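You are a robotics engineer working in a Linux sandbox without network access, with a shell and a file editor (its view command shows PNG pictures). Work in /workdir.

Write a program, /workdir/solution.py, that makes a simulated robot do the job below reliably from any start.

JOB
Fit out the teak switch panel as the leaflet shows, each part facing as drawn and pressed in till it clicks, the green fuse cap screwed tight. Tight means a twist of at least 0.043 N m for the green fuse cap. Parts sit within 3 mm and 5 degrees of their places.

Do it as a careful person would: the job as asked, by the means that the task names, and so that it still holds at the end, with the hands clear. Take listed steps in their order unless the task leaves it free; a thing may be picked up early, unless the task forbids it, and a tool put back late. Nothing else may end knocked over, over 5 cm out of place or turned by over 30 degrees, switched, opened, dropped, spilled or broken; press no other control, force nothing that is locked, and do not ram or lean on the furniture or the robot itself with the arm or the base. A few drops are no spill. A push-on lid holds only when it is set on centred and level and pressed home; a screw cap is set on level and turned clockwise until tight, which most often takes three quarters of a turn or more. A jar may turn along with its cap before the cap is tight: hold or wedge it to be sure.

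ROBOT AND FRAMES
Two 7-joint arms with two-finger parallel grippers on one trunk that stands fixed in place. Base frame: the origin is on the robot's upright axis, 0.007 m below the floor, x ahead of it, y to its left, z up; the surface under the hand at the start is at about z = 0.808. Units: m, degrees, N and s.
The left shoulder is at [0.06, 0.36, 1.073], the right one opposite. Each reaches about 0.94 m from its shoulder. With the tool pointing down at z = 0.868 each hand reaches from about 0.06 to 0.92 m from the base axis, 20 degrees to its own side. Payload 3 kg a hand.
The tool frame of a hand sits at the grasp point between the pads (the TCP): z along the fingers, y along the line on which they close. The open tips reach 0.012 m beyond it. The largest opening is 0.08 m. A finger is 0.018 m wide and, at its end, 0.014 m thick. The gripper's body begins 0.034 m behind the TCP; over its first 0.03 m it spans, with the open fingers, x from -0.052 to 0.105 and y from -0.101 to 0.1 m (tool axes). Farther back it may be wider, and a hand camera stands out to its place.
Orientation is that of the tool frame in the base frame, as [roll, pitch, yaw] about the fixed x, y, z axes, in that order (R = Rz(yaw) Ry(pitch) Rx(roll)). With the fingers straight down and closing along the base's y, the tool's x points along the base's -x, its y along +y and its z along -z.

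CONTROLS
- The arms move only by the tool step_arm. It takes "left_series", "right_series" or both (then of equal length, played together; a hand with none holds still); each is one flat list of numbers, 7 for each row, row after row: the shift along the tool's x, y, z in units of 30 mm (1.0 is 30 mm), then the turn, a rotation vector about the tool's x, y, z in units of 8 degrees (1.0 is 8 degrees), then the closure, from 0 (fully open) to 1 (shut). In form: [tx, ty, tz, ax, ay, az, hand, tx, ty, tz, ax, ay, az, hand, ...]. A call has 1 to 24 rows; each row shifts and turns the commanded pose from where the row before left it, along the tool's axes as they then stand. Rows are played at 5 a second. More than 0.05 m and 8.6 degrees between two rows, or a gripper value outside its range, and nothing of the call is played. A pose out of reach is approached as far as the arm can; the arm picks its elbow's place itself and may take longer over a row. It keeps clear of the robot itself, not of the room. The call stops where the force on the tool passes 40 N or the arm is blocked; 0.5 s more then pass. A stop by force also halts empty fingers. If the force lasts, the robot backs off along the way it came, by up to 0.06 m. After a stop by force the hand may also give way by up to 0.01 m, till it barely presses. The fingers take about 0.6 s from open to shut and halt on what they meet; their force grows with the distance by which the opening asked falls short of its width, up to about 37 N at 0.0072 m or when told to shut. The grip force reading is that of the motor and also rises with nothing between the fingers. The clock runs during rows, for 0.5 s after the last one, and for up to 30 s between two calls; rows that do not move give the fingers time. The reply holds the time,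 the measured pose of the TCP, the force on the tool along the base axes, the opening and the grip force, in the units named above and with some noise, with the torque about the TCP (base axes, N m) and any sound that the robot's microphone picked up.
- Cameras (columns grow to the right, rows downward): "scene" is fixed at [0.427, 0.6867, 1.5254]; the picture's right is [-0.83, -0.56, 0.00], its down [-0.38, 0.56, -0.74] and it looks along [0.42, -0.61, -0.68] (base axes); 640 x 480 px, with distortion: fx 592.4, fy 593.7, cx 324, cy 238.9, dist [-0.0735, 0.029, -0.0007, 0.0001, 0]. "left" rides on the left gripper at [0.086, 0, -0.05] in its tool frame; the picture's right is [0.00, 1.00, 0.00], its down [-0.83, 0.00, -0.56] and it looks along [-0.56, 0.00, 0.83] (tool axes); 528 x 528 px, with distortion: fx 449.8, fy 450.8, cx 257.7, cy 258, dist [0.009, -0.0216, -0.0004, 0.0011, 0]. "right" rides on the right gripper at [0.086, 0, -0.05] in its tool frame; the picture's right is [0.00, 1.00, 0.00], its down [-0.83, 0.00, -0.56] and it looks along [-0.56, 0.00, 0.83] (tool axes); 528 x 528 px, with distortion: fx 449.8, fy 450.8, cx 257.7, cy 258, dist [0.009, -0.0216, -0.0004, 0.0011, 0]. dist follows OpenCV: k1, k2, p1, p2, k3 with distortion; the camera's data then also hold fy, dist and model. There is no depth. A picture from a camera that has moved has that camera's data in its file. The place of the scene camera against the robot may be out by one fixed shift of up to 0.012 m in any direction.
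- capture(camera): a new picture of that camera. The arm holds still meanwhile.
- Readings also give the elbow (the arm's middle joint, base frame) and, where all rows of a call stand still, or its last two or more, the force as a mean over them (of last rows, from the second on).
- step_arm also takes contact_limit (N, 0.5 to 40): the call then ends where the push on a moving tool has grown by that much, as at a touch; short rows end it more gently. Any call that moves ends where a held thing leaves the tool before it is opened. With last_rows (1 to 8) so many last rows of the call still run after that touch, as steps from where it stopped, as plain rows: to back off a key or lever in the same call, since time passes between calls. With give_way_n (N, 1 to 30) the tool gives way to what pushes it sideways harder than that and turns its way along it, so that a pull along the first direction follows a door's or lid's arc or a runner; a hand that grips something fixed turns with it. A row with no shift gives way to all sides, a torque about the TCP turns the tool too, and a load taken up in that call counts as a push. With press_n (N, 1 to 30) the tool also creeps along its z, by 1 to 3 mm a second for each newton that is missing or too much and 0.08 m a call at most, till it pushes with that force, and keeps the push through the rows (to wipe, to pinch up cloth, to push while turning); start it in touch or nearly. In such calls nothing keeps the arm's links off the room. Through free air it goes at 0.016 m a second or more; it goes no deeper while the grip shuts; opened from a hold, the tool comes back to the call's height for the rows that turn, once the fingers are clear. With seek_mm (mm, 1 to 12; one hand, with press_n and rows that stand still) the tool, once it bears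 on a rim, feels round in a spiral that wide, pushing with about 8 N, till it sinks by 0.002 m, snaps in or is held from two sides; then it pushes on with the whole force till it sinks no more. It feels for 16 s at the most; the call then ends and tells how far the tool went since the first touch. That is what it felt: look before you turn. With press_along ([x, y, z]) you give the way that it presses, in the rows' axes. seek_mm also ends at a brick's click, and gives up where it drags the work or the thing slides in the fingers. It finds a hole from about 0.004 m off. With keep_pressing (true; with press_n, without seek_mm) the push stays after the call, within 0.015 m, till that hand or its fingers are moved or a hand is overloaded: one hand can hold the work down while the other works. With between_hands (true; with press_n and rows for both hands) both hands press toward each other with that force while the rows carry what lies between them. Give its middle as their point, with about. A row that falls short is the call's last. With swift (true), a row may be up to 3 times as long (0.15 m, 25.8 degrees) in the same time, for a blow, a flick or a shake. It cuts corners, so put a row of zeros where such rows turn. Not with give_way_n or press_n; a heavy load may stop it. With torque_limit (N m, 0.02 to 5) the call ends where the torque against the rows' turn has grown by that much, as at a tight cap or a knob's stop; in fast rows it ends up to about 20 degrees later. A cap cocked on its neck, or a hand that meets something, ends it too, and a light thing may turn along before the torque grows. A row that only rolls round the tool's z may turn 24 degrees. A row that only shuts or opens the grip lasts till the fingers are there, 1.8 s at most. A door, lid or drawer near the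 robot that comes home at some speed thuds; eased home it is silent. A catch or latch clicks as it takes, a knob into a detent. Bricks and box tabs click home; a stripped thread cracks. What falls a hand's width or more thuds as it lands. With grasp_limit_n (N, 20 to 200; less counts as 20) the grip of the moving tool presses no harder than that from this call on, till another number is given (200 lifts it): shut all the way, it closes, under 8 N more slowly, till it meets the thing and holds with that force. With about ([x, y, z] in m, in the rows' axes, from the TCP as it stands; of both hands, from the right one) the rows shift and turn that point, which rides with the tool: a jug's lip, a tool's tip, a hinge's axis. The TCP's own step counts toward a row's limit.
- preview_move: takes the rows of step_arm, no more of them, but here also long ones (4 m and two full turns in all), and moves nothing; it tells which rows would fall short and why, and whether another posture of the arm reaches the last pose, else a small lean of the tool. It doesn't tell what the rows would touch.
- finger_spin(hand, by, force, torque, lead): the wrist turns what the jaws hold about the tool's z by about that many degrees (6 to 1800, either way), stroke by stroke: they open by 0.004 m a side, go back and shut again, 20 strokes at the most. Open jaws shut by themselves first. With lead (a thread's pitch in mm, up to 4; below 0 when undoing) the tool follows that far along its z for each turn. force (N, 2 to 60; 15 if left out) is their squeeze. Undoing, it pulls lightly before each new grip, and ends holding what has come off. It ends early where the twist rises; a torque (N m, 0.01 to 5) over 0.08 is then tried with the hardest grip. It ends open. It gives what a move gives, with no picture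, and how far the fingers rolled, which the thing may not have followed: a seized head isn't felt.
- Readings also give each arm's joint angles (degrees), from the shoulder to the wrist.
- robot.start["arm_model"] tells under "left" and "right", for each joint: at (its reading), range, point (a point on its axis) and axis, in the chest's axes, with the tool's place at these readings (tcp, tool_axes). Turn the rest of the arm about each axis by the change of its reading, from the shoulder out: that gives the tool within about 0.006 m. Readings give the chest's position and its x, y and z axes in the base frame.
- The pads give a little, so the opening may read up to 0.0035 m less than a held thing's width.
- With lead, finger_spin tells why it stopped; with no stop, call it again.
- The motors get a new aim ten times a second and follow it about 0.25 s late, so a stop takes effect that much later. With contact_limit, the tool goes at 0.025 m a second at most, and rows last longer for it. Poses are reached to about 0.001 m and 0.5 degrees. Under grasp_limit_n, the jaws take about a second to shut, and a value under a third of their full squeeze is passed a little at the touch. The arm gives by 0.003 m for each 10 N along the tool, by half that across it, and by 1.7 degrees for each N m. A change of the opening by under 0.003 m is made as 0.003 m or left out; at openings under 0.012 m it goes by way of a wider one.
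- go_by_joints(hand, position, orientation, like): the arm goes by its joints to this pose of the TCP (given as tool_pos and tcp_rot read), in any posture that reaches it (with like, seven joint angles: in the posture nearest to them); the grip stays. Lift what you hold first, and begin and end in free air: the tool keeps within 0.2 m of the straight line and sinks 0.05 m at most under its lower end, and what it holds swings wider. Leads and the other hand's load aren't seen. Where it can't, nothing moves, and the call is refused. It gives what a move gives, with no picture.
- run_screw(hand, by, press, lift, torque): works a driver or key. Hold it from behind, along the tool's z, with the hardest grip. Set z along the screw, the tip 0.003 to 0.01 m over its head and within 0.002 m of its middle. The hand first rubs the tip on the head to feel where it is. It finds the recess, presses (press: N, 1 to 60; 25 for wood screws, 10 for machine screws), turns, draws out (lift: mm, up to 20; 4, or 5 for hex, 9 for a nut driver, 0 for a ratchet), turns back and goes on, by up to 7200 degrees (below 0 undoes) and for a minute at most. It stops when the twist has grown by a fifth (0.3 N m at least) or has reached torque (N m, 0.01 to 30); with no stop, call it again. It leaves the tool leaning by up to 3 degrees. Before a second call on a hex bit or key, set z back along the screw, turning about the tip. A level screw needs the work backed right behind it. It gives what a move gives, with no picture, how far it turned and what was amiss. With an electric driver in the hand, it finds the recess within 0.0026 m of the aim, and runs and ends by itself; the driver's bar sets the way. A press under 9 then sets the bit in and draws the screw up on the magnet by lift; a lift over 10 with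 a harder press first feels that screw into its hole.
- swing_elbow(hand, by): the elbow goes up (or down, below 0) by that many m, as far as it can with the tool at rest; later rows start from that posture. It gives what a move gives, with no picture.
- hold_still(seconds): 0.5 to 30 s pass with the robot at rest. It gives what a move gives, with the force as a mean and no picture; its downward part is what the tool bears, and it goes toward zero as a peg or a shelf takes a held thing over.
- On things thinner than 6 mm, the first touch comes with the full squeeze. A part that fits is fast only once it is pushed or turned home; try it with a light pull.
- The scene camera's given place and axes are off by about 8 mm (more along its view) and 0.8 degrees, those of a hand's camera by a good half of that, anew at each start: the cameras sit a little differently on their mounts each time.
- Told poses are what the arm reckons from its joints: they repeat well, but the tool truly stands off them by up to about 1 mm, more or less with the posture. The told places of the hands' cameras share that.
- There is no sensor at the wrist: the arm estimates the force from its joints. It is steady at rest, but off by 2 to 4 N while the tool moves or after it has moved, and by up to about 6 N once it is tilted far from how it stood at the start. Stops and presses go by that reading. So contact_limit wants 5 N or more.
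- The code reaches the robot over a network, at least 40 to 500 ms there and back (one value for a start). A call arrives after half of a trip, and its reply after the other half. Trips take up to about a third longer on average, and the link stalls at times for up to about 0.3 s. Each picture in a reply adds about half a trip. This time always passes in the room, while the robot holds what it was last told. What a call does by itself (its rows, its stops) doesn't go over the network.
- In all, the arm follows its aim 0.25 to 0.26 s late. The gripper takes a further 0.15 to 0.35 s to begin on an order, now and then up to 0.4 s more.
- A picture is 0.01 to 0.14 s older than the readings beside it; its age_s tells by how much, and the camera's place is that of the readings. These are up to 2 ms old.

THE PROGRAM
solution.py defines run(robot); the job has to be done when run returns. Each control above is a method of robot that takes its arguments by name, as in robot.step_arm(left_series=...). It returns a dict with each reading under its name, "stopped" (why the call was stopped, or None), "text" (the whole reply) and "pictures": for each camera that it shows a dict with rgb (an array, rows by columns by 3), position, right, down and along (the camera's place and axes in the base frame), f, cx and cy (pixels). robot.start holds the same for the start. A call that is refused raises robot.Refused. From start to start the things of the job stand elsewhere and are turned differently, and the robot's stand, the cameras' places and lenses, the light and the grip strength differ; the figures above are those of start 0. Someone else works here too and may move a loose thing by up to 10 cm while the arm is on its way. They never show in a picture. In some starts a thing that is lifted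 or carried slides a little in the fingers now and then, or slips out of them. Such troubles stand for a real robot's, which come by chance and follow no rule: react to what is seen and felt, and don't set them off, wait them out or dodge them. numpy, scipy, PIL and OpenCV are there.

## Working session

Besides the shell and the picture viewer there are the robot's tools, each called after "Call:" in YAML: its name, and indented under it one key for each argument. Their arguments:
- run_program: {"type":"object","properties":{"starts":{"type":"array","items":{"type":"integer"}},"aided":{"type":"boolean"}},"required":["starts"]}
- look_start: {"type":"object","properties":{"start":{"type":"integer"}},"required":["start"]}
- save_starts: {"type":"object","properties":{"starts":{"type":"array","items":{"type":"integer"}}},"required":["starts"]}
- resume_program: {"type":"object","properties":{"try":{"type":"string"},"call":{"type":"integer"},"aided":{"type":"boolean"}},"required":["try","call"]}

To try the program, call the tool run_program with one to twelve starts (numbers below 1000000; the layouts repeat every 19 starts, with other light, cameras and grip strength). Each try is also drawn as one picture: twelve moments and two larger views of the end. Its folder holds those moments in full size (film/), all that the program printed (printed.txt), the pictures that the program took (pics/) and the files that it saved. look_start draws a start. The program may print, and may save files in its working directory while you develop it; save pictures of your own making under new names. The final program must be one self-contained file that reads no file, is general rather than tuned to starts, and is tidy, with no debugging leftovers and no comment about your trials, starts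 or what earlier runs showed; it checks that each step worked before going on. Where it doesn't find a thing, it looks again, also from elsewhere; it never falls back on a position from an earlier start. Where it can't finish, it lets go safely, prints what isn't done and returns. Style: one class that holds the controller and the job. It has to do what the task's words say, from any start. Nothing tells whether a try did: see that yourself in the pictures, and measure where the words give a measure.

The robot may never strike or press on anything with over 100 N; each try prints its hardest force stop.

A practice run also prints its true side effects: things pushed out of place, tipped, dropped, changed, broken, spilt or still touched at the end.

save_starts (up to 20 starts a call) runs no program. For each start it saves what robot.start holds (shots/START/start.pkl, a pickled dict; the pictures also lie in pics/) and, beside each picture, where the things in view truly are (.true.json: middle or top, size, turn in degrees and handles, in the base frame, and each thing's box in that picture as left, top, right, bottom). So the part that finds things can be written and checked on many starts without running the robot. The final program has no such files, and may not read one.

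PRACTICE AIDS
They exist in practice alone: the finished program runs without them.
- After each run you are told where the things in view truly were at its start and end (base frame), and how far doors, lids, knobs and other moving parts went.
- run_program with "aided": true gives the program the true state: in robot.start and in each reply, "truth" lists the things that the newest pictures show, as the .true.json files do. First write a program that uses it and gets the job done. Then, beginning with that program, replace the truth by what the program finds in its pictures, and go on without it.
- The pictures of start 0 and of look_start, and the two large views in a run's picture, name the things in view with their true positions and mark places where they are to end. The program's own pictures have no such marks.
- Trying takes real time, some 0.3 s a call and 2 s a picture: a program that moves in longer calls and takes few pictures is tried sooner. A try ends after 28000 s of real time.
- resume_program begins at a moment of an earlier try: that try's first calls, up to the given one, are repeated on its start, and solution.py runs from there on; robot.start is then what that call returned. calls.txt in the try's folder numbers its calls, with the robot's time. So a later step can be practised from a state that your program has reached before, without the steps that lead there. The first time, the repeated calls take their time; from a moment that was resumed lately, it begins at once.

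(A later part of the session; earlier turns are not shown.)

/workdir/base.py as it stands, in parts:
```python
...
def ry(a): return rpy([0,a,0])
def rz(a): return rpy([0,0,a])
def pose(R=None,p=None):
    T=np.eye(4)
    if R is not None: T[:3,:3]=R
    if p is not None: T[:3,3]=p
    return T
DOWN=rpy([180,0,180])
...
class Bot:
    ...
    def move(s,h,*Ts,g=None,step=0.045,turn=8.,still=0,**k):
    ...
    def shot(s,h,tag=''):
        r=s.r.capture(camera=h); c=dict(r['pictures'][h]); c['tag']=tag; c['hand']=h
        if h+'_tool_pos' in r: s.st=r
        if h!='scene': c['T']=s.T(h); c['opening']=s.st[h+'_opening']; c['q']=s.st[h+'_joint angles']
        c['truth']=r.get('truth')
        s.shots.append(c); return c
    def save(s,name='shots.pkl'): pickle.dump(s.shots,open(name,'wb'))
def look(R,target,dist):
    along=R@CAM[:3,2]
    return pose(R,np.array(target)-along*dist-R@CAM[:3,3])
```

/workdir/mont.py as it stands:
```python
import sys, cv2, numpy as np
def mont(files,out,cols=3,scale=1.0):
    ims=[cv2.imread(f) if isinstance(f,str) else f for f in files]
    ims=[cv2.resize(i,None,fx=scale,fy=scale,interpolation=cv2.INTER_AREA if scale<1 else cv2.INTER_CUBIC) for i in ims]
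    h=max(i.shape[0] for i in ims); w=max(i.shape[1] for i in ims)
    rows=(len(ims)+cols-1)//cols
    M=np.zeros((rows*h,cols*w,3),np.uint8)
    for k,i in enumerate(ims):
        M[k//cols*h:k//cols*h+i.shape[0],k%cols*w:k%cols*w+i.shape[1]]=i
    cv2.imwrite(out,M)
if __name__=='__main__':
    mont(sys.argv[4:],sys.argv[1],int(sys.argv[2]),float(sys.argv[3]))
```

View /workdir/v/a.png

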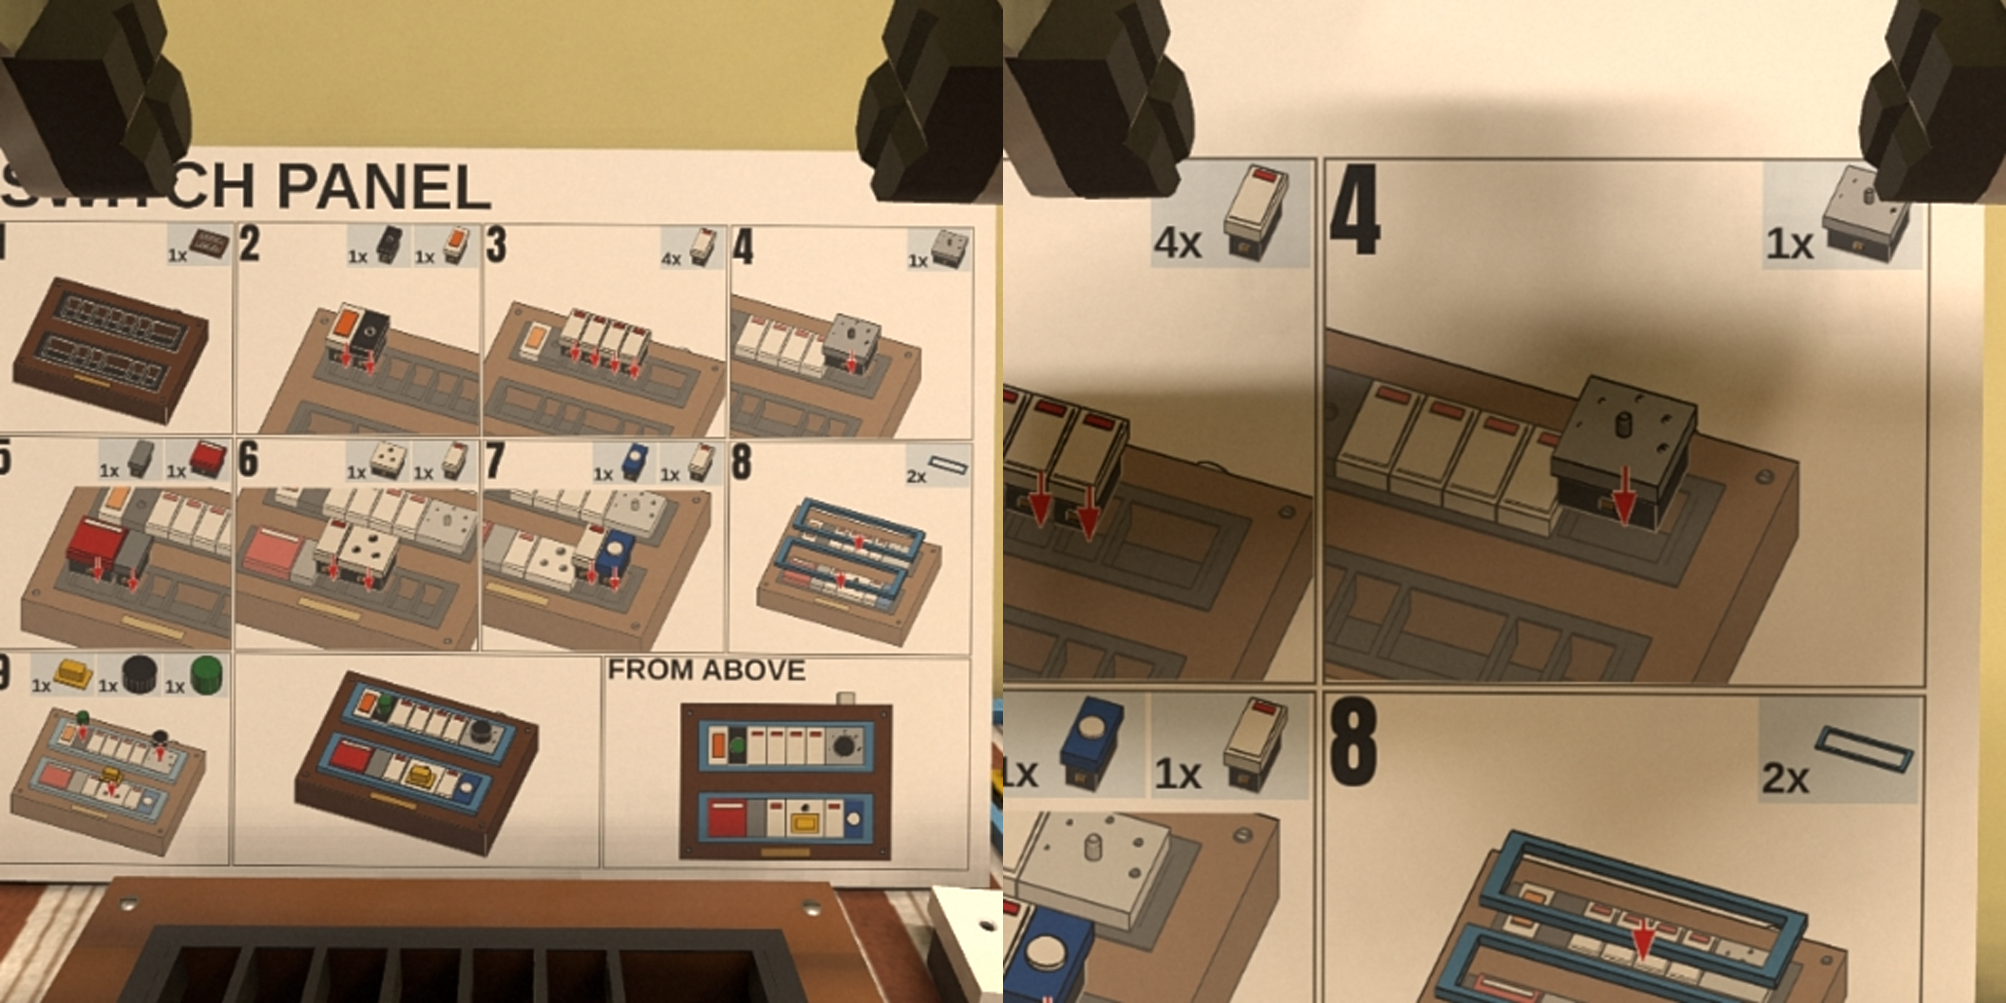

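View /workdir/v/b.png

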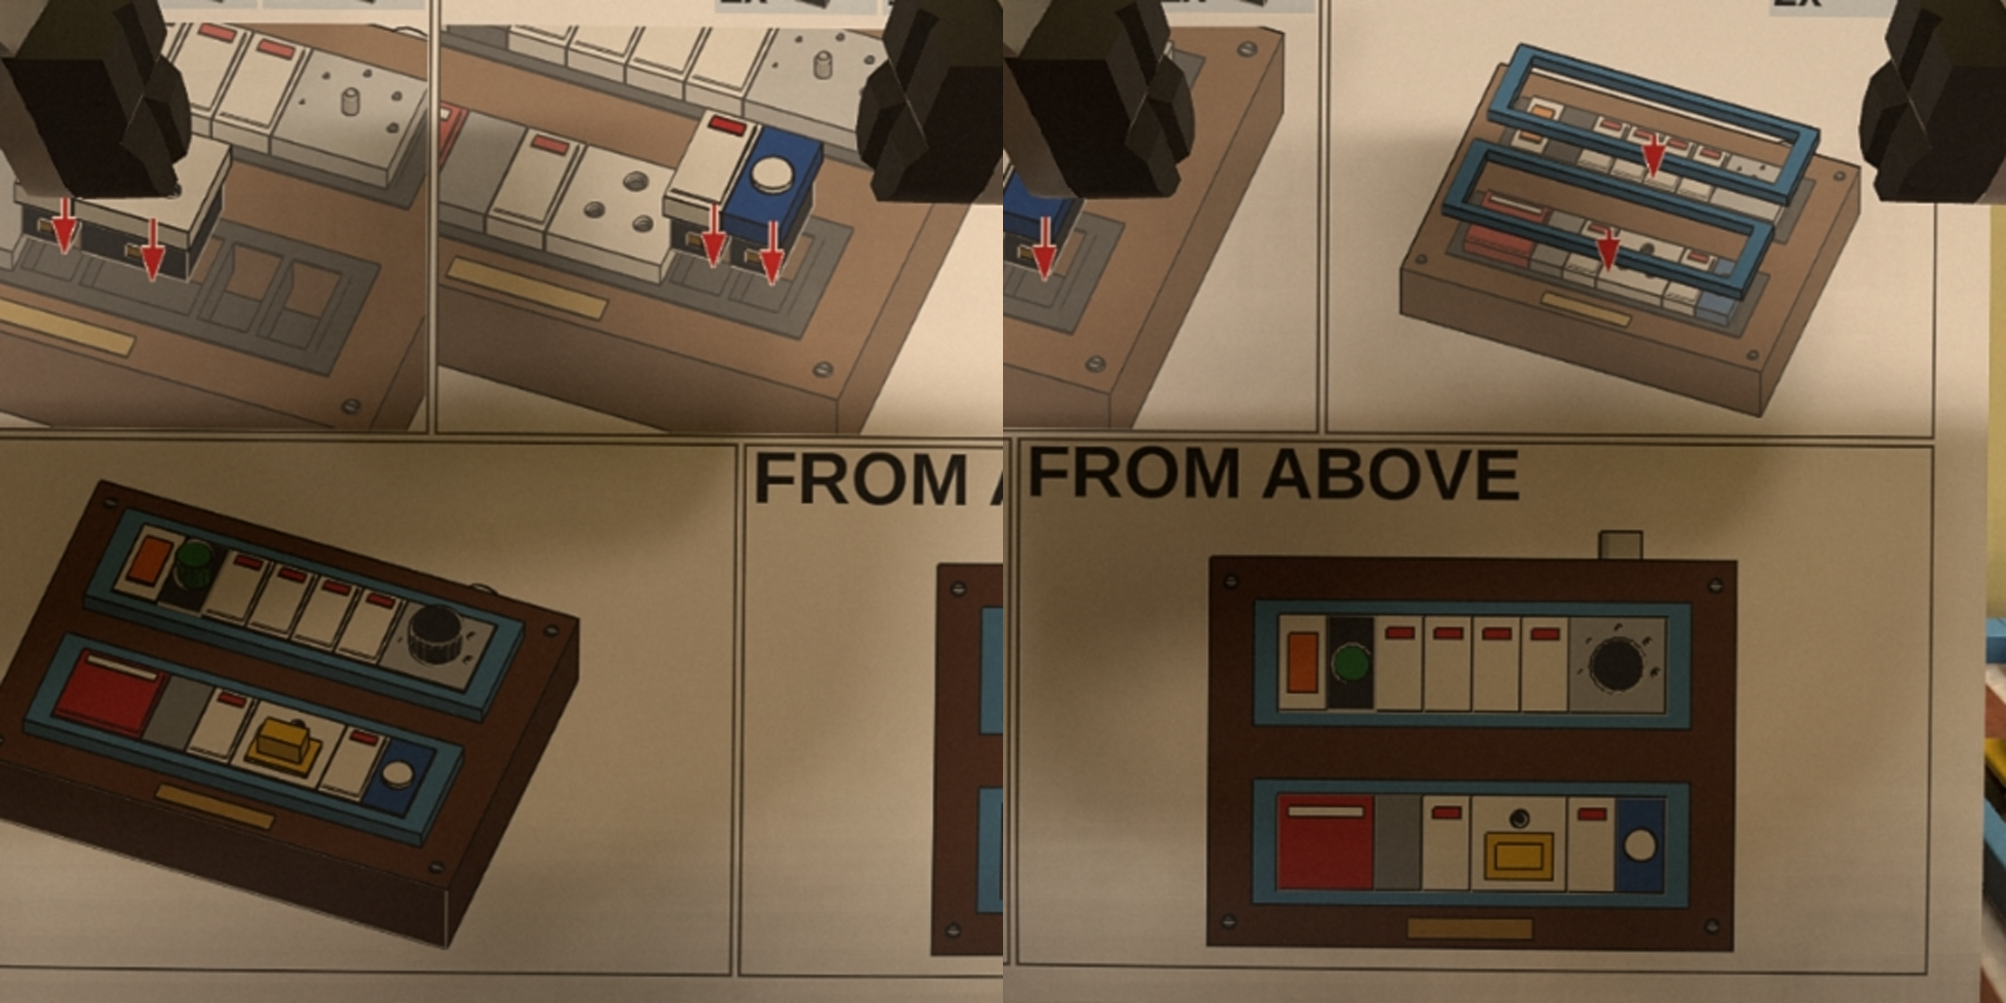

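View /workdir/v/c.png

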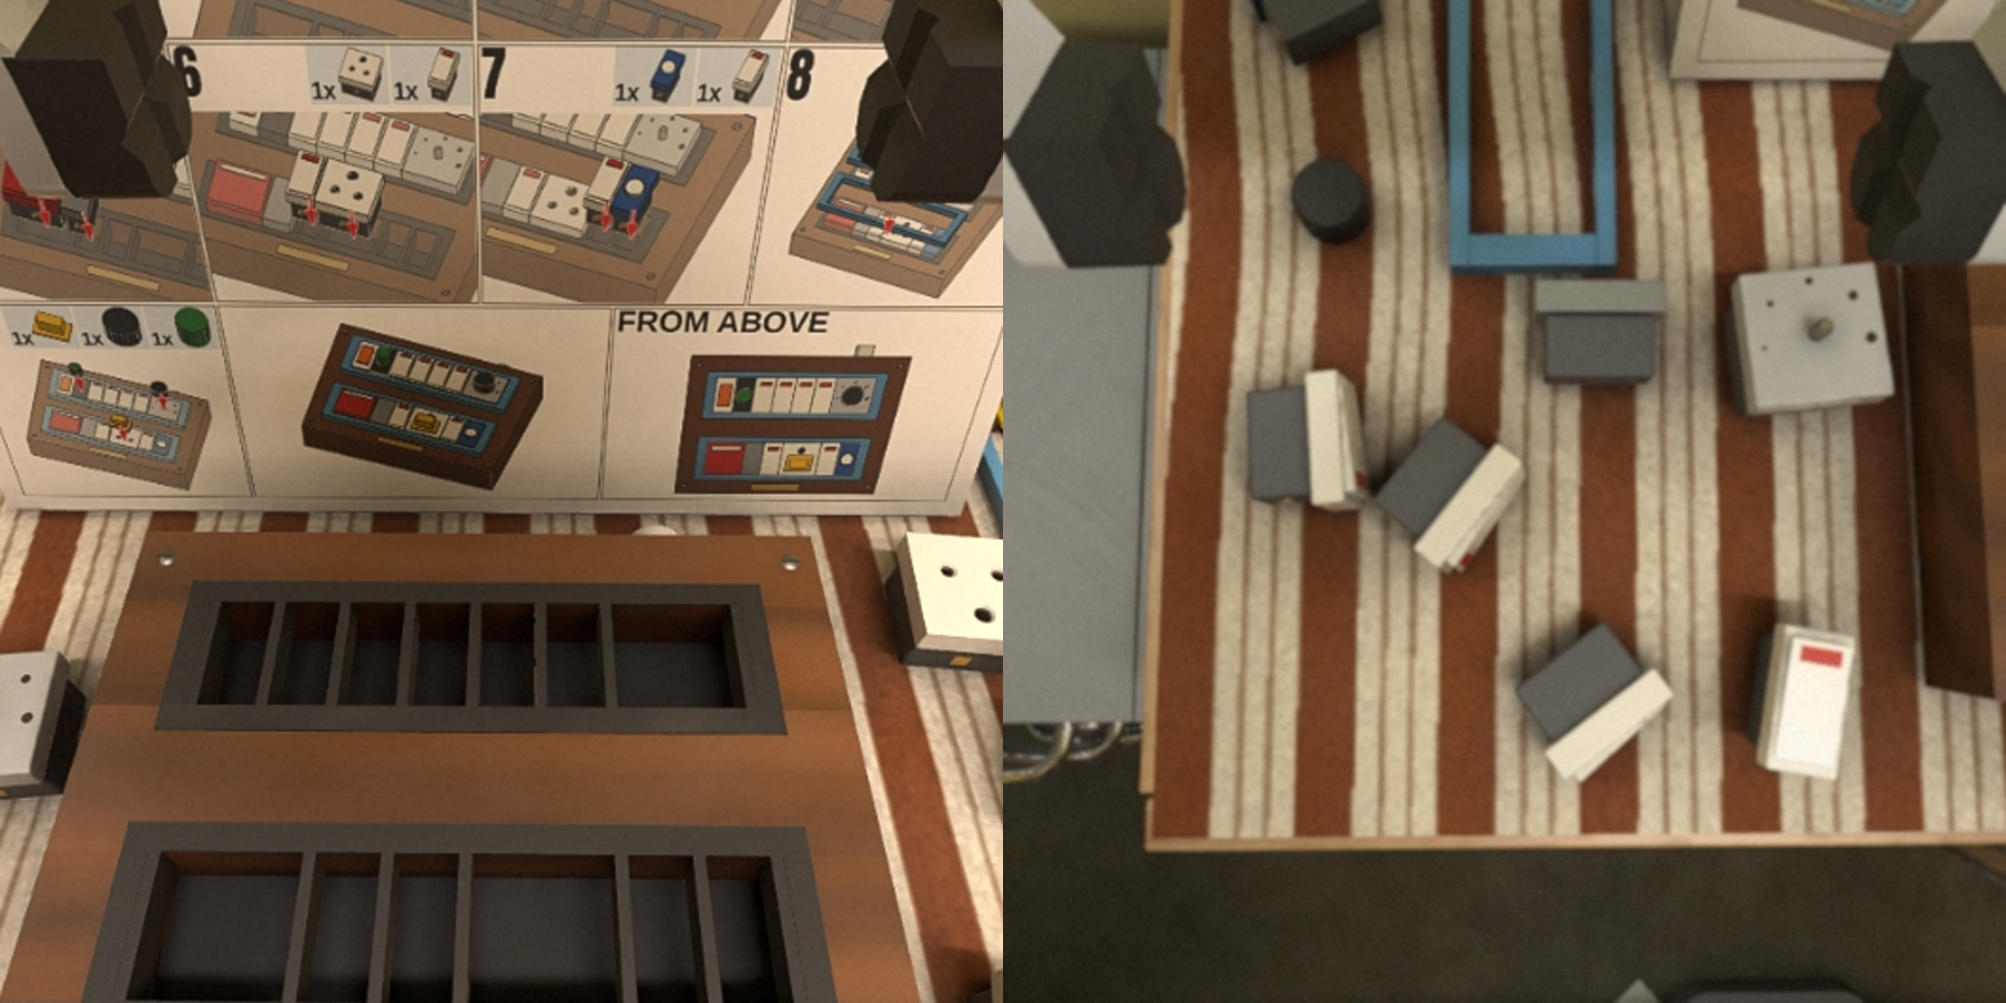

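Call:
save_starts:
  starts: [19,20,21,22,23,24,25,26,27,28,29,30,31,32,33,34,35,36,37,38]

```text
shots/19: start.pkl, pics/000_scene.true.json, pics/000_right.true.json, pics/000_left.true.json
shots/20: start.pkl, pics/000_scene.true.json, pics/000_right.true.json, pics/000_left.true.json
shots/21: start.pkl, pics/000_scene.true.json, pics/000_right.true.json, pics/000_left.true.json
shots/22: start.pkl, pics/000_scene.true.json, pics/000_right.true.json, pics/000_left.true.json
shots/23: start.pkl, pics/000_scene.true.json, pics/000_right.true.json, pics/000_left.true.json
shots/24: start.pkl, pics/000_scene.true.json, pics/000_right.true.json, pics/000_left.true.json
shots/25: start.pkl, pics/000_scene.true.json, pics/000_right.true.json, pics/000_left.true.json
shots/26: start.pkl, pics/000_scene.true.json, pics/000_right.true.json, pics/000_left.true.json
shots/27: start.pkl, pics/000_scene.true.json, pics/000_right.true.json, pics/000_left.true.json
shots/28: start.pkl, pics/000_scene.true.json, pics/000_right.true.json, pics/000_left.true.json
shots/29: start.pkl, pics/000_scene.true.json, pics/000_right.true.json, pics/000_left.true.json
shots/30: start.pkl, pics/000_scene.true.json, pics/000_right.true.json, pics/000_left.true.json
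shots/31: start.pkl, pics/000_scene.true.json, pics/000_right.true.json, pics/000_left.true.json
shots/32: start.pkl, pics/000_scene.true.json, pics/000_right.true.json, pics/000_left.true.json
shots/33: start.pkl, pics/000_scene.true.json, pics/000_right.true.json, pics/000_left.true.json
shots/34: start.pkl, pics/000_scene.true.json, pics/000_right.true.json, pics/000_left.true.json
shots/35: start.pkl, pics/000_scene.true.json, pics/000_right.true.json, pics/000_left.true.json
shots/36: start.pkl, pics/000_scene.true.json, pics/000_right.true.json, pics/000_left.true.json
shots/37: start.pkl, pics/000_scene.true.json, pics/000_right.true.json, pics/000_left.true.json
shots/38: start.pkl, pics/000_scene.true.json, pics/000_right.true.json, pics/000_left.true.json
```

```bash
cd /workdir; python3 - <<'E'
import json,pickle,numpy as np
def things(s):
    T={}
    for c in ['scene','left','right']:
        j=json.load(open(f'shots/{s}/pics/000_{c}.true.json'))
        for t in j['things']:
            T[(t['name'],tuple(t['centre']))]=t
    return list(T.values())
for s in (0,19,38,1,20):
    d=pickle.load(open(f'shots/{s}/start.pkl','rb'))
    print(s,d['left_tool_pos'],d['right_tool_pos'],[(t['centre'],t['yaw']) for t in things(s)[:3]], d['pictures']['left']['dist'],d['pictures']['left']['f'])
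from collections import defaultdict
D=defaultdict(list)
for s in range(39):
    for t in things(s): D[t['name']].append((s,t))
for n,l in D.items():
    c=np.array([t['centre'] for s,t in l])
    print(n,l[0][1]['size'],len(l),c.min(0),c.max(0),sorted(set(t['tilt'] for s,t in l if 'tilt' in t)))
for n in ('black regulator knob','yellow socket guard','green fuse cap'):
    print(n,[(s,t['centre'][:2],t['yaw'],t['tilt']) for s,t in D[n] if s<19 or n!='green fuse cap'])
E
```

```text
0 [0.4516, 0.3134, 1.0657] [0.5969, -0.0992, 1.0982] [([0.673, -0.128, 0.824], -103.0), ([0.652, -0.207, 0.818], 139.0), ([0.654, 0.212, 0.825], -101.0)] [ 0.009  -0.0216 -0.0004  0.0011  0.    ] 449.8
19 [0.444, 0.3628, 1.1529] [0.5427, -0.0205, 1.1158] [([0.673, -0.128, 0.818], -103.0), ([0.652, -0.207, 0.811], 139.0), ([0.654, 0.212, 0.819], -101.0)] [ 0.009  -0.0216 -0.0004  0.0011  0.    ] 449.8
38 [0.5071, 0.353, 1.0545] [0.6532, -0.1325, 1.1276] [([0.673, -0.128, 0.817], -103.0), ([0.652, -0.207, 0.81], 139.0), ([0.654, 0.212, 0.818], -101.0)] [ 0.009  -0.0216 -0.0004  0.0011  0.    ] 449.8
1 [0.4945, 0.3468, 1.1037] [0.6606, -0.0834, 1.1213] [([0.747, -0.145, 0.81], 178.0), ([0.632, -0.357, 0.81], 84.0), ([0.595, 0.315, 0.81], -6.0)] [ 0.009  -0.0216 -0.0004  0.0011  0.    ] 449.8
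20 [0.5134, 0.3019, 1.0908] [0.5269, -0.1261, 1.1005] [([0.747, -0.145, 0.802], 178.0), ([0.632, -0.356, 0.802], 84.0), ([0.595, 0.315, 0.802], -6.0)] [ 0.009  -0.0216 -0.0004  0.0011  0.    ] 449.8
pilot lamp module [0.022, 0.045, 0.035] 39 [ 0.593 -0.411  0.801] [ 0.848 -0.072  0.827] [0, 85]
fuse holder module [0.022, 0.045, 0.033] 39 [ 0.579 -0.471  0.801] [0.952 0.023 0.821] [0, 81, 85]
white switch module [0.022, 0.045, 0.036] 234 [ 0.564 -0.429  0.801] [0.961 0.463 0.828] [0, 79, 81, 85, 90]
fan regulator module [0.045, 0.045, 0.042] 39 [0.638 0.077 0.812] [0.871 0.356 0.831] [0]
red main switch module [0.045, 0.045, 0.036] 39 [ 0.638 -0.439  0.809] [ 0.876 -0.087  0.828] [0]
grey blank module [0.022, 0.045, 0.033] 39 [0.616 0.117 0.801] [0.962 0.429 0.82 ] [0, 85, 90]
socket module [0.045, 0.045, 0.033] 39 [ 0.633 -0.417  0.807] [ 0.869 -0.146  0.826] [0]
blue bell push module [0.022, 0.045, 0.036] 39 [0.619 0.026 0.801] [0.912 0.41  0.821] [0, 85, 90]
blue cover frame [0.208, 0.06, 0.01] 78 [ 0.825 -0.378  0.795] [0.93  0.366 0.814] [0]
green fuse cap [0.018, 0.018, 0.024] 39 [ 0.6   -0.405  0.799] [ 0.976 -0.12   0.818] [91]
black regulator knob []
yellow socket guard []
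green fuse cap [(0, [0.975, -0.286], -110.0, 91), (1, [0.676, -0.153], -72.0, 91), (2, [0.857, -0.286], -172.0, 91), (3, [0.826, -0.311], -125.0, 91), (4, [0.815, -0.339], 178.0, 91), (5, [0.818, -0.176], 113.0, 91), (6, [0.88, -0.405], -77.0, 91), (7, [0.6, -0.35], 175.0, 91), (8, [0.708, -0.222], -29.0, 91), (9, [0.68, -0.331], -162.0, 91), (10, [0.649, -0.347], 162.0, 91), (11, [0.832, -0.366], 30.0, 91), (12, [0.829, -0.32], -34.0, 91), (13, [0.769, -0.377], -23.0, 91), (14, [0.793, -0.219], 64.0, 91), (15, [0.807, -0.366], -27.0, 91), (16, [0.904, -0.348], 128.0, 91), (17, [0.633, -0.315], 180.0, 91), (18, [0.906, -0.323], -95.0, 91)]
```

```bash
cd /workdir; python3 - <<'E'
import pickle,cv2
from mont import mont
for n,rng in (('a',range(0,10)),('b',range(10,20))):
    I=[]
    for s in rng:
        d=pickle.load(open(f'shots/{s}/start.pkl','rb'))
        for h in ('left','right'):
            i=d['pictures'][h]['rgb'][::-1,::-1,::-1].copy(); cv2.putText(i,f'{s}{h[0]}',(230,40),0,1.2,(0,255,255),2); I.append(i)
    mont(I,f'v/{n}.png',6,0.62)
E
```

```text
(no output)
```

View /workdir/v/a.png

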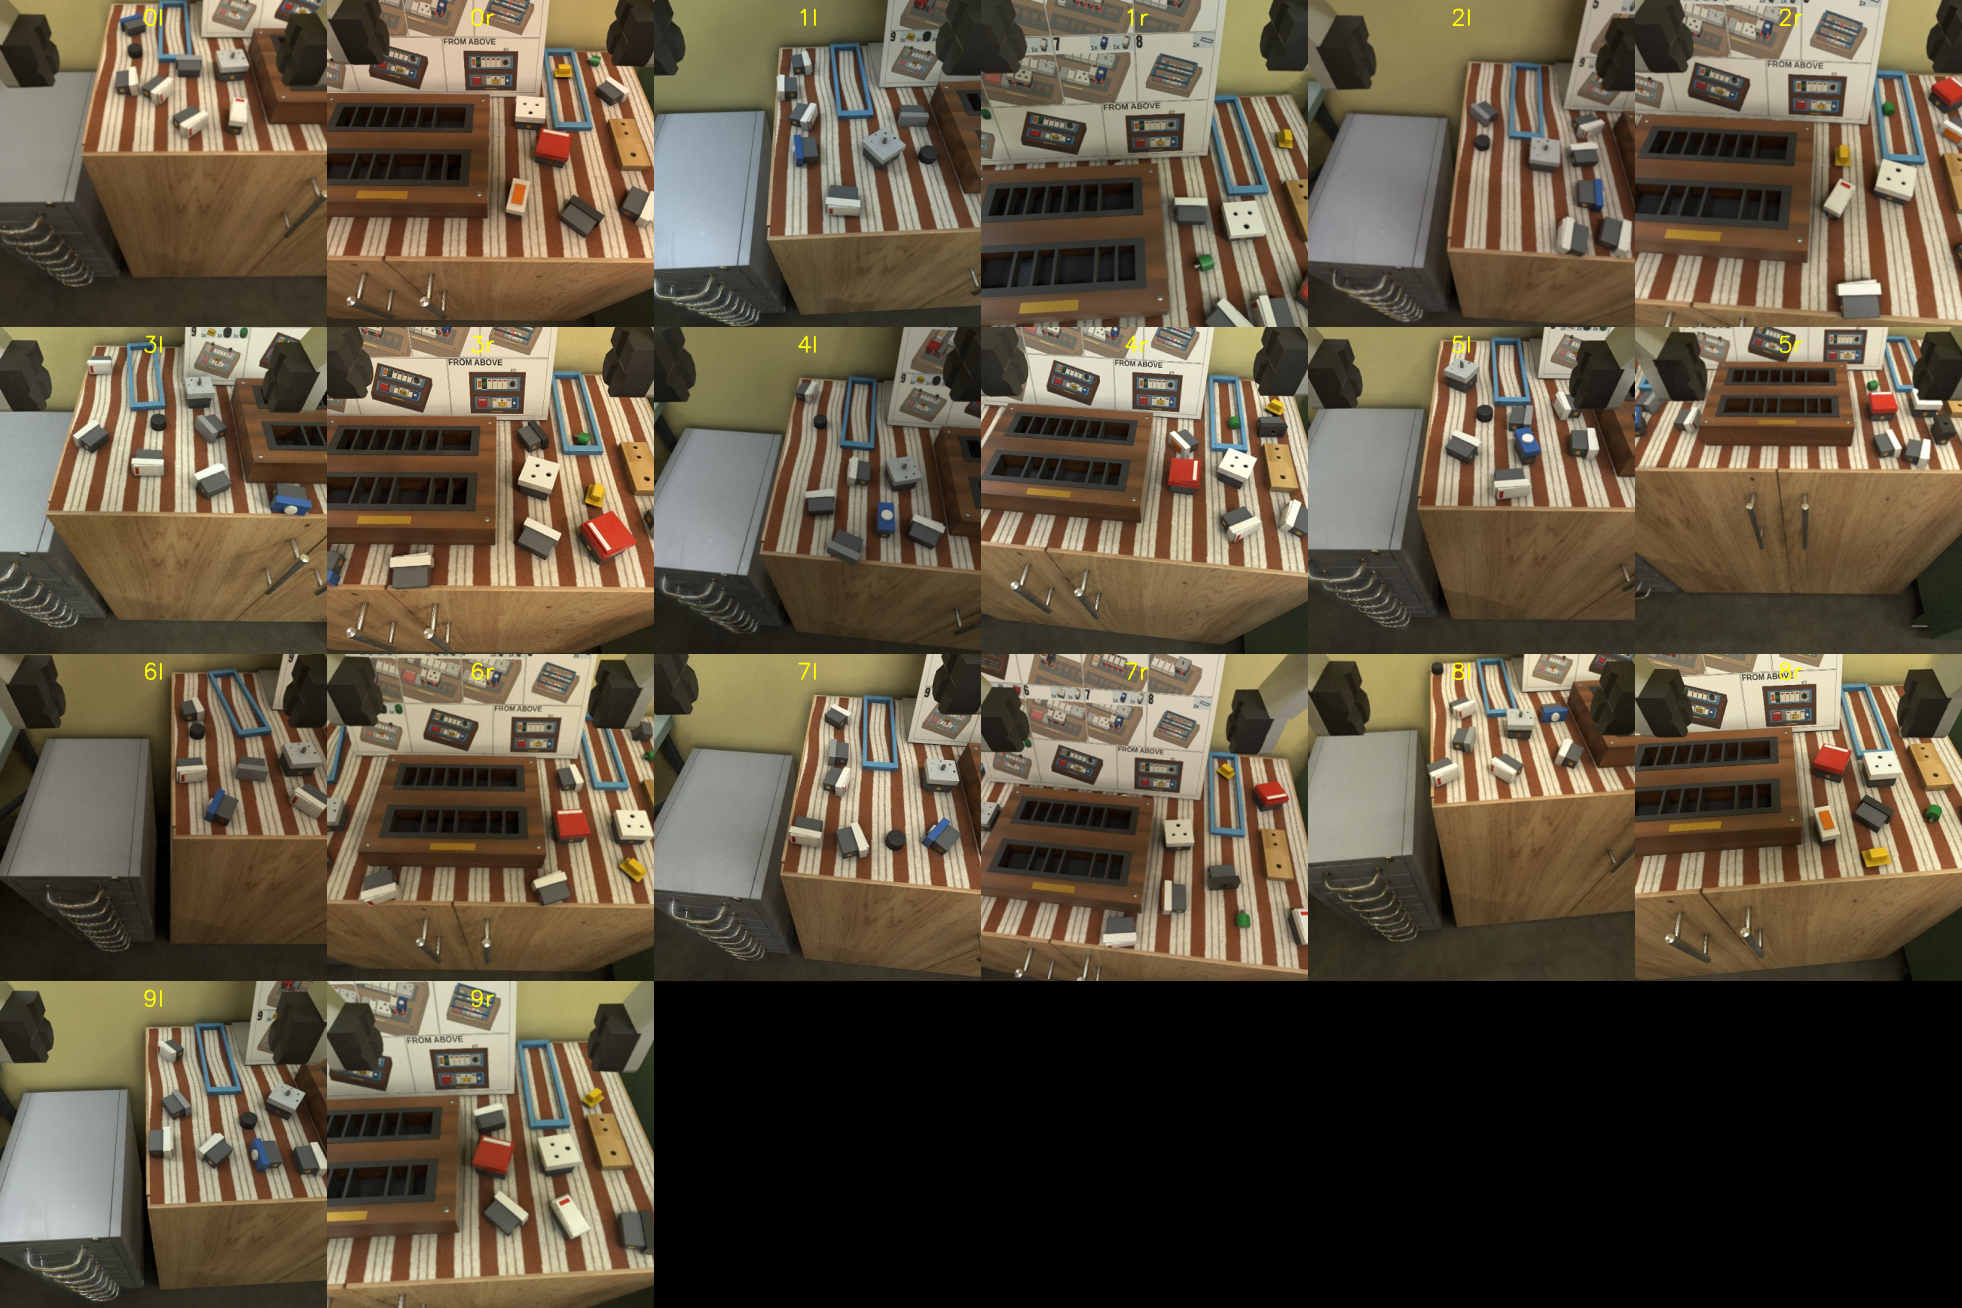

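```bash
cd /workdir; cat >> base.py <<'E'
SH={'left':np.array([0.06,0.36,1.073]),'right':np.array([0.06,-0.36,1.073])}
def slack(h,T):
    z=T[:3,2]; d=SH[h]-(T[:3,3]-0.207*z); a=d@z; r=np.linalg.norm(d-a*z)
    return 0.719-np.hypot(a,r-0.088)
E
cat > exp2.py <<'E'
def run(robot):
    b=Bot(robot)
    def views(h,tag,p,dist,yaws,pitch=0):
        for y in yaws:
            T=look(rz(y)@ry(pitch)@DOWN,p,dist)
            if slack(h,T)<0.005: print('skip',tag,y,slack(h,T)); continue
            b.move(h,T); b.shot(h,f'{tag} {y}')
    home={h:b.T(h) for h in SH}
    b.move('left',pose(DOWN,[0.5,0.4,1.1]))
    h='right'
    views(h,'panel',[0.72,-0.06,0.85],0.28,[0,-45,-80,45,80])
    views(h,'panelc',[0.71,-0.12,0.85],0.14,[80,0,-70])
    views(h,'panelc',[0.78,-0.12,0.85],0.14,[0])
    views(h,'panelc',[0.70,-0.05,0.85],0.16,[0],30)
    views(h,'sw',[0.614,-0.08,0.82],0.17,[0,70,120])
    views(h,'lamp',[0.655,-0.26,0.82],0.16,[120,60,0,-60])
    views(h,'guard',[0.73,-0.29,0.82],0.14,[-60,0,60,120])
    views(h,'block',[0.74,-0.38,0.82],0.14,[100,0,-70])
    views(h,'cap',[0.82,-0.29,0.82],0.14,[-60,0,50])
    b.move(h,pose(DOWN,[0.5,-0.4,1.1]))
    h='left'
    views(h,'panel',[0.70,-0.02,0.85],0.28,[0,-45,-80,45,80])
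    views(h,'bell',[0.63,0.06,0.82],0.17,[60,0,-60])
    views(h,'knob',[0.78,0.17,0.82],0.15,[-70,0,70])
    views(h,'fan',[0.82,0.14,0.84],0.13,[0])
    views(h,'sw',[0.683,0.215,0.82],0.13,[70,0,-70])
    b.move(h,pose(DOWN,[0.5,0.4,1.1]))
    for g in (0.44,0.72,1):
        b.move(h,b.T(h),g=g,still=3); b.shot(h,'grip')
    b.save()
E
cat base.py exp2.py > solution.py
```

```text
(no output)
```

Call:
run_program:
  starts: [3]
  aided: true

```text
start 3: the program ran to its end; ended at 112 s after 89 calls; force stops 0; side effects: none; picture: runs/005_start3/film.png
truly, at the start (base frame, m): pilot lamp module middle [0.653, -0.226, 0.817], turned 150.0 degrees; fuse holder module middle [0.826, -0.233, 0.817], turned 116.0 degrees; white switch module middle [0.649, 0.126, 0.817], turned -155.0 degrees; white switch module middle [0.734, 0.304, 0.817], turned -129.0 degrees; white switch module middle [0.683, 0.215, 0.817], turned -3.0 degrees; white switch module middle [0.931, 0.316, 0.817], turned 1.0 degrees; fan regulator module middle [0.837, 0.133, 0.828], turned 5.0 degrees; red main switch module middle [0.65, -0.304, 0.825], turned 24.0 degrees; grey blank module middle [0.756, 0.117, 0.817], turned -61.0 degrees; white switch module middle [0.614, -0.08, 0.817], turned -176.0 degrees; socket module middle [0.739, -0.234, 0.823], turned 159.0 degrees; white switch module middle [0.674, -0.391, 0.817], turned 8.0 degrees; blue bell push module middle [0.619, 0.026, 0.817], turned -96.0 degrees; blue cover frame middle [0.913, 0.231, 0.811], turned 6.0 degrees; blue cover frame middle [0.902, -0.311, 0.811], turned -1.0 degrees; green fuse cap middle [0.826, -0.311, 0.815], turned -125.0 degrees
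truly, at the end (base frame, m): pilot lamp module middle [0.653, -0.226, 0.817], turned 150.0 degrees; fuse holder module middle [0.826, -0.233, 0.817], turned 116.0 degrees; white switch module middle [0.649, 0.126, 0.817], turned -155.0 degrees; white switch module middle [0.734, 0.304, 0.817], turned -129.0 degrees; white switch module middle [0.683, 0.215, 0.817], turned -3.0 degrees; white switch module middle [0.931, 0.316, 0.817], turned 1.0 degrees; fan regulator module middle [0.837, 0.133, 0.828], turned 5.0 degrees; red main switch module middle [0.65, -0.304, 0.825], turned 24.0 degrees; grey blank module middle [0.756, 0.117, 0.817], turned -61.0 degrees; white switch module middle [0.614, -0.08, 0.817], turned -176.0 degrees; socket module middle [0.739, -0.234, 0.823], turned 159.0 degrees; white switch module middle [0.674, -0.391, 0.817], turned 8.0 degrees; blue bell push module middle [0.619, 0.026, 0.817], turned -96.0 degrees; blue cover frame middle [0.913, 0.231, 0.811], turned 6.0 degrees; blue cover frame middle [0.902, -0.311, 0.811], turned -1.0 degrees; green fuse cap middle [0.826, -0.311, 0.815], turned -125.0 degrees
321] err mm [1.  0.  0.3] deg 0.14 F [-1.3, -0.2, 0.1] op 0.0799 t 72.1 q [15.2, 25.4, 16.9, 90.3, -7.8, 65.6, -11.4]
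move left [0.6878 0.0494 1.0321] err mm [-1.2 -1.1 -1. ] deg 0.36 F [-0.4, 1.0, 0.7] op 0.0799 t 75.0 q [10.5, 30.7, 20.7, 83.1, -11.3, 68.4, -47.0]
move left [ 0.6501 -0.0699  1.0321] err mm [-0.7  0.1  1.3] deg 0.41 F [-1.2, 1.6, -0.7] op 0.0799 t 79.1 q [33.9, 35.3, 3.1, 73.1, -2.0, 71.3, 81.9]
move left [ 0.6878 -0.0894  1.0321] err mm [-0.7 -0.1  0.2] deg 0.37 F [-0.6, 0.1, 0.6] op 0.0799 t 81.0 q [36.7, 48.8, -2.3, 50.3, 2.0, 81.1, 115.0]
move left [0.6255 0.0522 0.9109] err mm [ 1.  -0.1 -0.1] deg 0.62 F [0.4, 1.1, 1.1] op 0.0799 t 82.9 q [29.1, 27.0, -0.7, 105.7, 0.8, 46.8, 87.6]
move left [0.621  0.06   0.9109] err mm [ 0.2  0.2 -0.1] deg 0.68 F [-0.3, 0.7, -1.1] op 0.0799 t 85.4 q [20.2, 26.4, 8.6, 106.8, -5.7, 47.7, 31.7]
move left [0.6255 0.0678 0.9109] err mm [ 0.3 -0.5 -0.9] deg 0.22 F [-1.3, 1.6, -0.9] op 0.0799 t 88.0 q [10.5, 27.3, 18.3, 107.1, -11.4, 47.3, -25.1]
move left [0.7807 0.168  0.8943] err mm [-0.4  1.4 -0.5] deg 0.54 F [-1.1, 1.4, 0.7] op 0.0799 t 90.1 q [3.7, 47.8, 15.7, 74.3, -13.1, 59.7, -48.5]
move left [0.7822 0.17   0.8943] err mm [-0.1 -0.8  0.9] deg 0.44 F [-1.0, 1.0, 0.8] op 0.0799 t 92.7 q [12.3, 46.7, 3.5, 74.5, -2.9, 58.6, 15.9]
move left [0.7807 0.172  0.8943] err mm [ 0.5 -0.5  0.6] deg 0.17 F [-1.2, 1.4, 1.2] op 0.0799 t 95.4 q [20.9, 47.0, -8.8, 74.4, 7.4, 59.2, 80.9]
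skip fan 0 0.002281036396323821
move left [0.6876 0.2275 0.8778] err mm [-1.7  0.4 -0.9] deg 0.25 F [-1.5, 1.2, 0.2] op 0.0799 t 96.9 q [21.3, 30.1, -10.0, 107.0, 7.3, 43.4, 77.2]
move left [0.6963 0.215  0.8778] err mm [1.6 0.5 0.8] deg 0.44 F [-1.5, 0.1, -0.2] op 0.0799 t 99.7 q [10.5, 31.8, 2.5, 103.0, -2.1, 45.6, 14.2]
move left [0.6876 0.2025 0.8778] err mm [ 0.  -0.8 -0.4] deg 0.44 F [1.1, 0.7, 1.6] op 0.0799 t 102.5 q [-0.2, 31.8, 15.5, 105.0, -11.2, 44.6, -49.2]
move left [0.5 0.4 1.1] err mm [-1.3 -0.9 -0.6] deg 0.45 F [-0.3, 0.3, -1.0] op 0.0799 t 105.3 q [-11.6, -20.1, 6.0, 135.6, 2.3, 64.2, -6.6]
move left [0.4987 0.3991 1.0994] err mm [0.1 0.  0.4] deg 0.17 F [-1.0, 0.5, -0.8] op 0.0449 t 107.3 q [-11.7, -20.0, 6.1, 135.5, 2.2, 64.3, -6.7]
move left [0.4988 0.3991 1.0998] err mm [0. 0. 0.] deg 0.00 F [-0.8, 0.6, -0.9] op 0.0221 t 109.4 q [-11.7, -20.0, 6.1, 135.5, 2.2, 64.3, -6.6]
move left [0.4988 0.3991 1.0998] err mm [0. 0. 0.] deg 0.00 F [-1.0, 0.6, -0.8] op 0.0 t 111.5 q [-11.7, -20.0, 6.1, 135.5, 2.2, 64.3, -6.6]
```

```bash
cd /workdir; grep -v "^move" runs/005_start3/printed.txt; grep ^move runs/005_start3/printed.txt | head -28 | cut -c1-75; python3 - <<'E'
import pickle,cv2
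from mont import mont
S=pickle.load(open('runs/005_start3/shots.pkl','rb'))
I=[]
for k,s in enumerate(S):
    i=s['rgb'][::-1,::-1,::-1].copy(); cv2.putText(i,f"{k} {s['tag']}",(200,20),0,0.6,(0,255,255),2); I.append(i)
mont(I[:12],'v/a.png',4,0.94)
mont(I[12:24],'v/b.png',4,0.94)
mont(I[24:27]+I[32:],'v/c.png',4,0.94)
seen={}
for s in S:
    for t in s['truth']: seen[t['name']]=t
for t in seen.values(): print(t)
E
```

```text
skip panelc 0 -0.047347388258835776
skip fan 0 0.002281036396323821
move left [0.5 0.4 1.1] err mm [-0.3 -1.   0. ] deg 0.00 F [-0.6, 0.5, 0.2]
move right [ 0.6495 -0.06    1.0321] err mm [-0.1  0.2  0.2] deg 0.17 F [-1
move right [ 0.6701 -0.0101  1.0321] err mm [-0.   0.5  0.1] deg 0.44 F [-0
move right [0.7078 0.0094 1.0321] err mm [-0.4  0.9 -0. ] deg 0.54 F [-0.2,
move right [ 0.6701 -0.1099  1.0321] err mm [-0.  -0.5  0.2] deg 0.49 F [0.
move right [ 0.7078 -0.1294  1.0321] err mm [-0.1 -0.8  0.1] deg 0.57 F [-0
move right [ 0.7113 -0.1124  0.9161] err mm [ 0.7 -0.   0.4] deg 0.30 F [-0
move right [ 0.7177 -0.12    0.9161] err mm [-0.6  1.   0.1] deg 0.36 F [-1
move right [ 0.7126 -0.1273  0.9161] err mm [ 1.  -0.1  0.3] deg 0.32 F [-0
move right [ 0.7877 -0.12    0.9161] err mm [-0.2  0.2 -0.9] deg 0.41 F [-0
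move right [ 0.605  -0.08    0.9109] err mm [-0.7 -0.7 -0.1] deg 0.30 F [0.
move right [ 0.6109 -0.0885  0.9109] err mm [ 0.6  0.3 -0.3] deg 0.30 F [-0
move right [ 0.6185 -0.0878  0.9109] err mm [-0.2  0.3  0.6] deg 0.32 F [0.
move right [ 0.6567 -0.263   0.9026] err mm [-0.  -0.2 -1. ] deg 0.22 F [-1
move right [ 0.6533 -0.263   0.9026] err mm [-0.4 -0.   0.2] deg 0.59 F [0.
move right [ 0.6516 -0.26    0.9026] err mm [ 0.  -0.2  0.1] deg 0.46 F [0.
move right [ 0.6533 -0.257   0.9026] err mm [-0.3  0.3 -0.2] deg 0.25 F [-0
move right [ 0.7339 -0.2967  0.8861] err mm [ 0.  -0.5 -0.2] deg 0.30 F [0.
move right [ 0.7377 -0.29    0.8861] err mm [ 0.7 -0.1  0.4] deg 0.24 F [-0
move right [ 0.7339 -0.2833  0.8861] err mm [-0.7  0.1 -0.7] deg 0.41 F [0.
move right [ 0.7261 -0.2833  0.8861] err mm [ 0.4 -0.  -0.3] deg 0.59 F [-0
move right [ 0.7387 -0.3724  0.8861] err mm [-0.7  0.4 -0.2] deg 0.45 F [1.
move right [ 0.7477 -0.38    0.8861] err mm [ 0.3 -0.3 -0.5] deg 0.25 F [0.
move right [ 0.7426 -0.3873  0.8861] err mm [-0.  -0.2  0.8] deg 0.28 F [0.
move right [ 0.8239 -0.2967  0.8861] err mm [-1.3  0.6  0.1] deg 0.55 F [0.
move right [ 0.8277 -0.29    0.8861] err mm [ 0.1  0.2 -0.7] deg 0.58 F [-0
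move right [ 0.825  -0.2841  0.8861] err mm [ 0.1 -0.7 -0.2] deg 0.22 F [0.
move right [ 0.5 -0.4  1.1] err mm [-0.3  1.6 -0.5] deg 0.22 F [0.3, -1.0, 
{'name': 'pilot lamp module', 'centre': [0.653, -0.226, 0.817], 'size': [0.022, 0.045, 0.035], 'yaw': 150.0, 'tilt': 85, 'foot_top_z': [0.804, 0.83]}
{'name': 'fuse holder module', 'centre': [0.826, -0.233, 0.817], 'size': [0.022, 0.045, 0.033], 'yaw': 116.0, 'tilt': 85, 'foot_top_z': [0.804, 0.83]}
{'name': 'white switch module', 'centre': [0.674, -0.391, 0.817], 'size': [0.022, 0.045, 0.036], 'yaw': 8.0, 'tilt': 85, 'foot_top_z': [0.804, 0.83]}
{'name': 'fan regulator module', 'centre': [0.837, 0.133, 0.828], 'size': [0.045, 0.045, 0.042], 'yaw': 5.0, 'tilt': 0, 'foot_top_z': [0.806, 0.849]}
{'name': 'red main switch module', 'centre': [0.65, -0.304, 0.825], 'size': [0.045, 0.045, 0.036], 'yaw': 24.0, 'tilt': 0, 'foot_top_z': [0.806, 0.843]}
{'name': 'grey blank module', 'centre': [0.756, 0.117, 0.817], 'size': [0.022, 0.045, 0.033], 'yaw': -61.0, 'tilt': 85, 'foot_top_z': [0.804, 0.83]}
{'name': 'socket module', 'centre': [0.739, -0.234, 0.823], 'size': [0.045, 0.045, 0.033], 'yaw': 159.0, 'tilt': 0, 'foot_top_z': [0.806, 0.839]}
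{'name': 'blue bell push module', 'centre': [0.619, 0.026, 0.817], 'size': [0.022, 0.045, 0.036], 'yaw': -96.0, 'tilt': 90, 'foot_top_z': [0.804, 0.829]}
{'name': 'blue cover frame', 'centre': [0.902, -0.311, 0.811], 'size': [0.208, 0.06, 0.01], 'yaw': -1.0, 'tilt': 0, 'foot_top_z': [0.806, 0.816]}
{'name': 'green fuse cap', 'centre': [0.826, -0.311, 0.815], 'size': [0.018, 0.018, 0.024], 'yaw': -125.0, 'tilt': 91, 'foot_top_z': [0.806, 0.824]}
```

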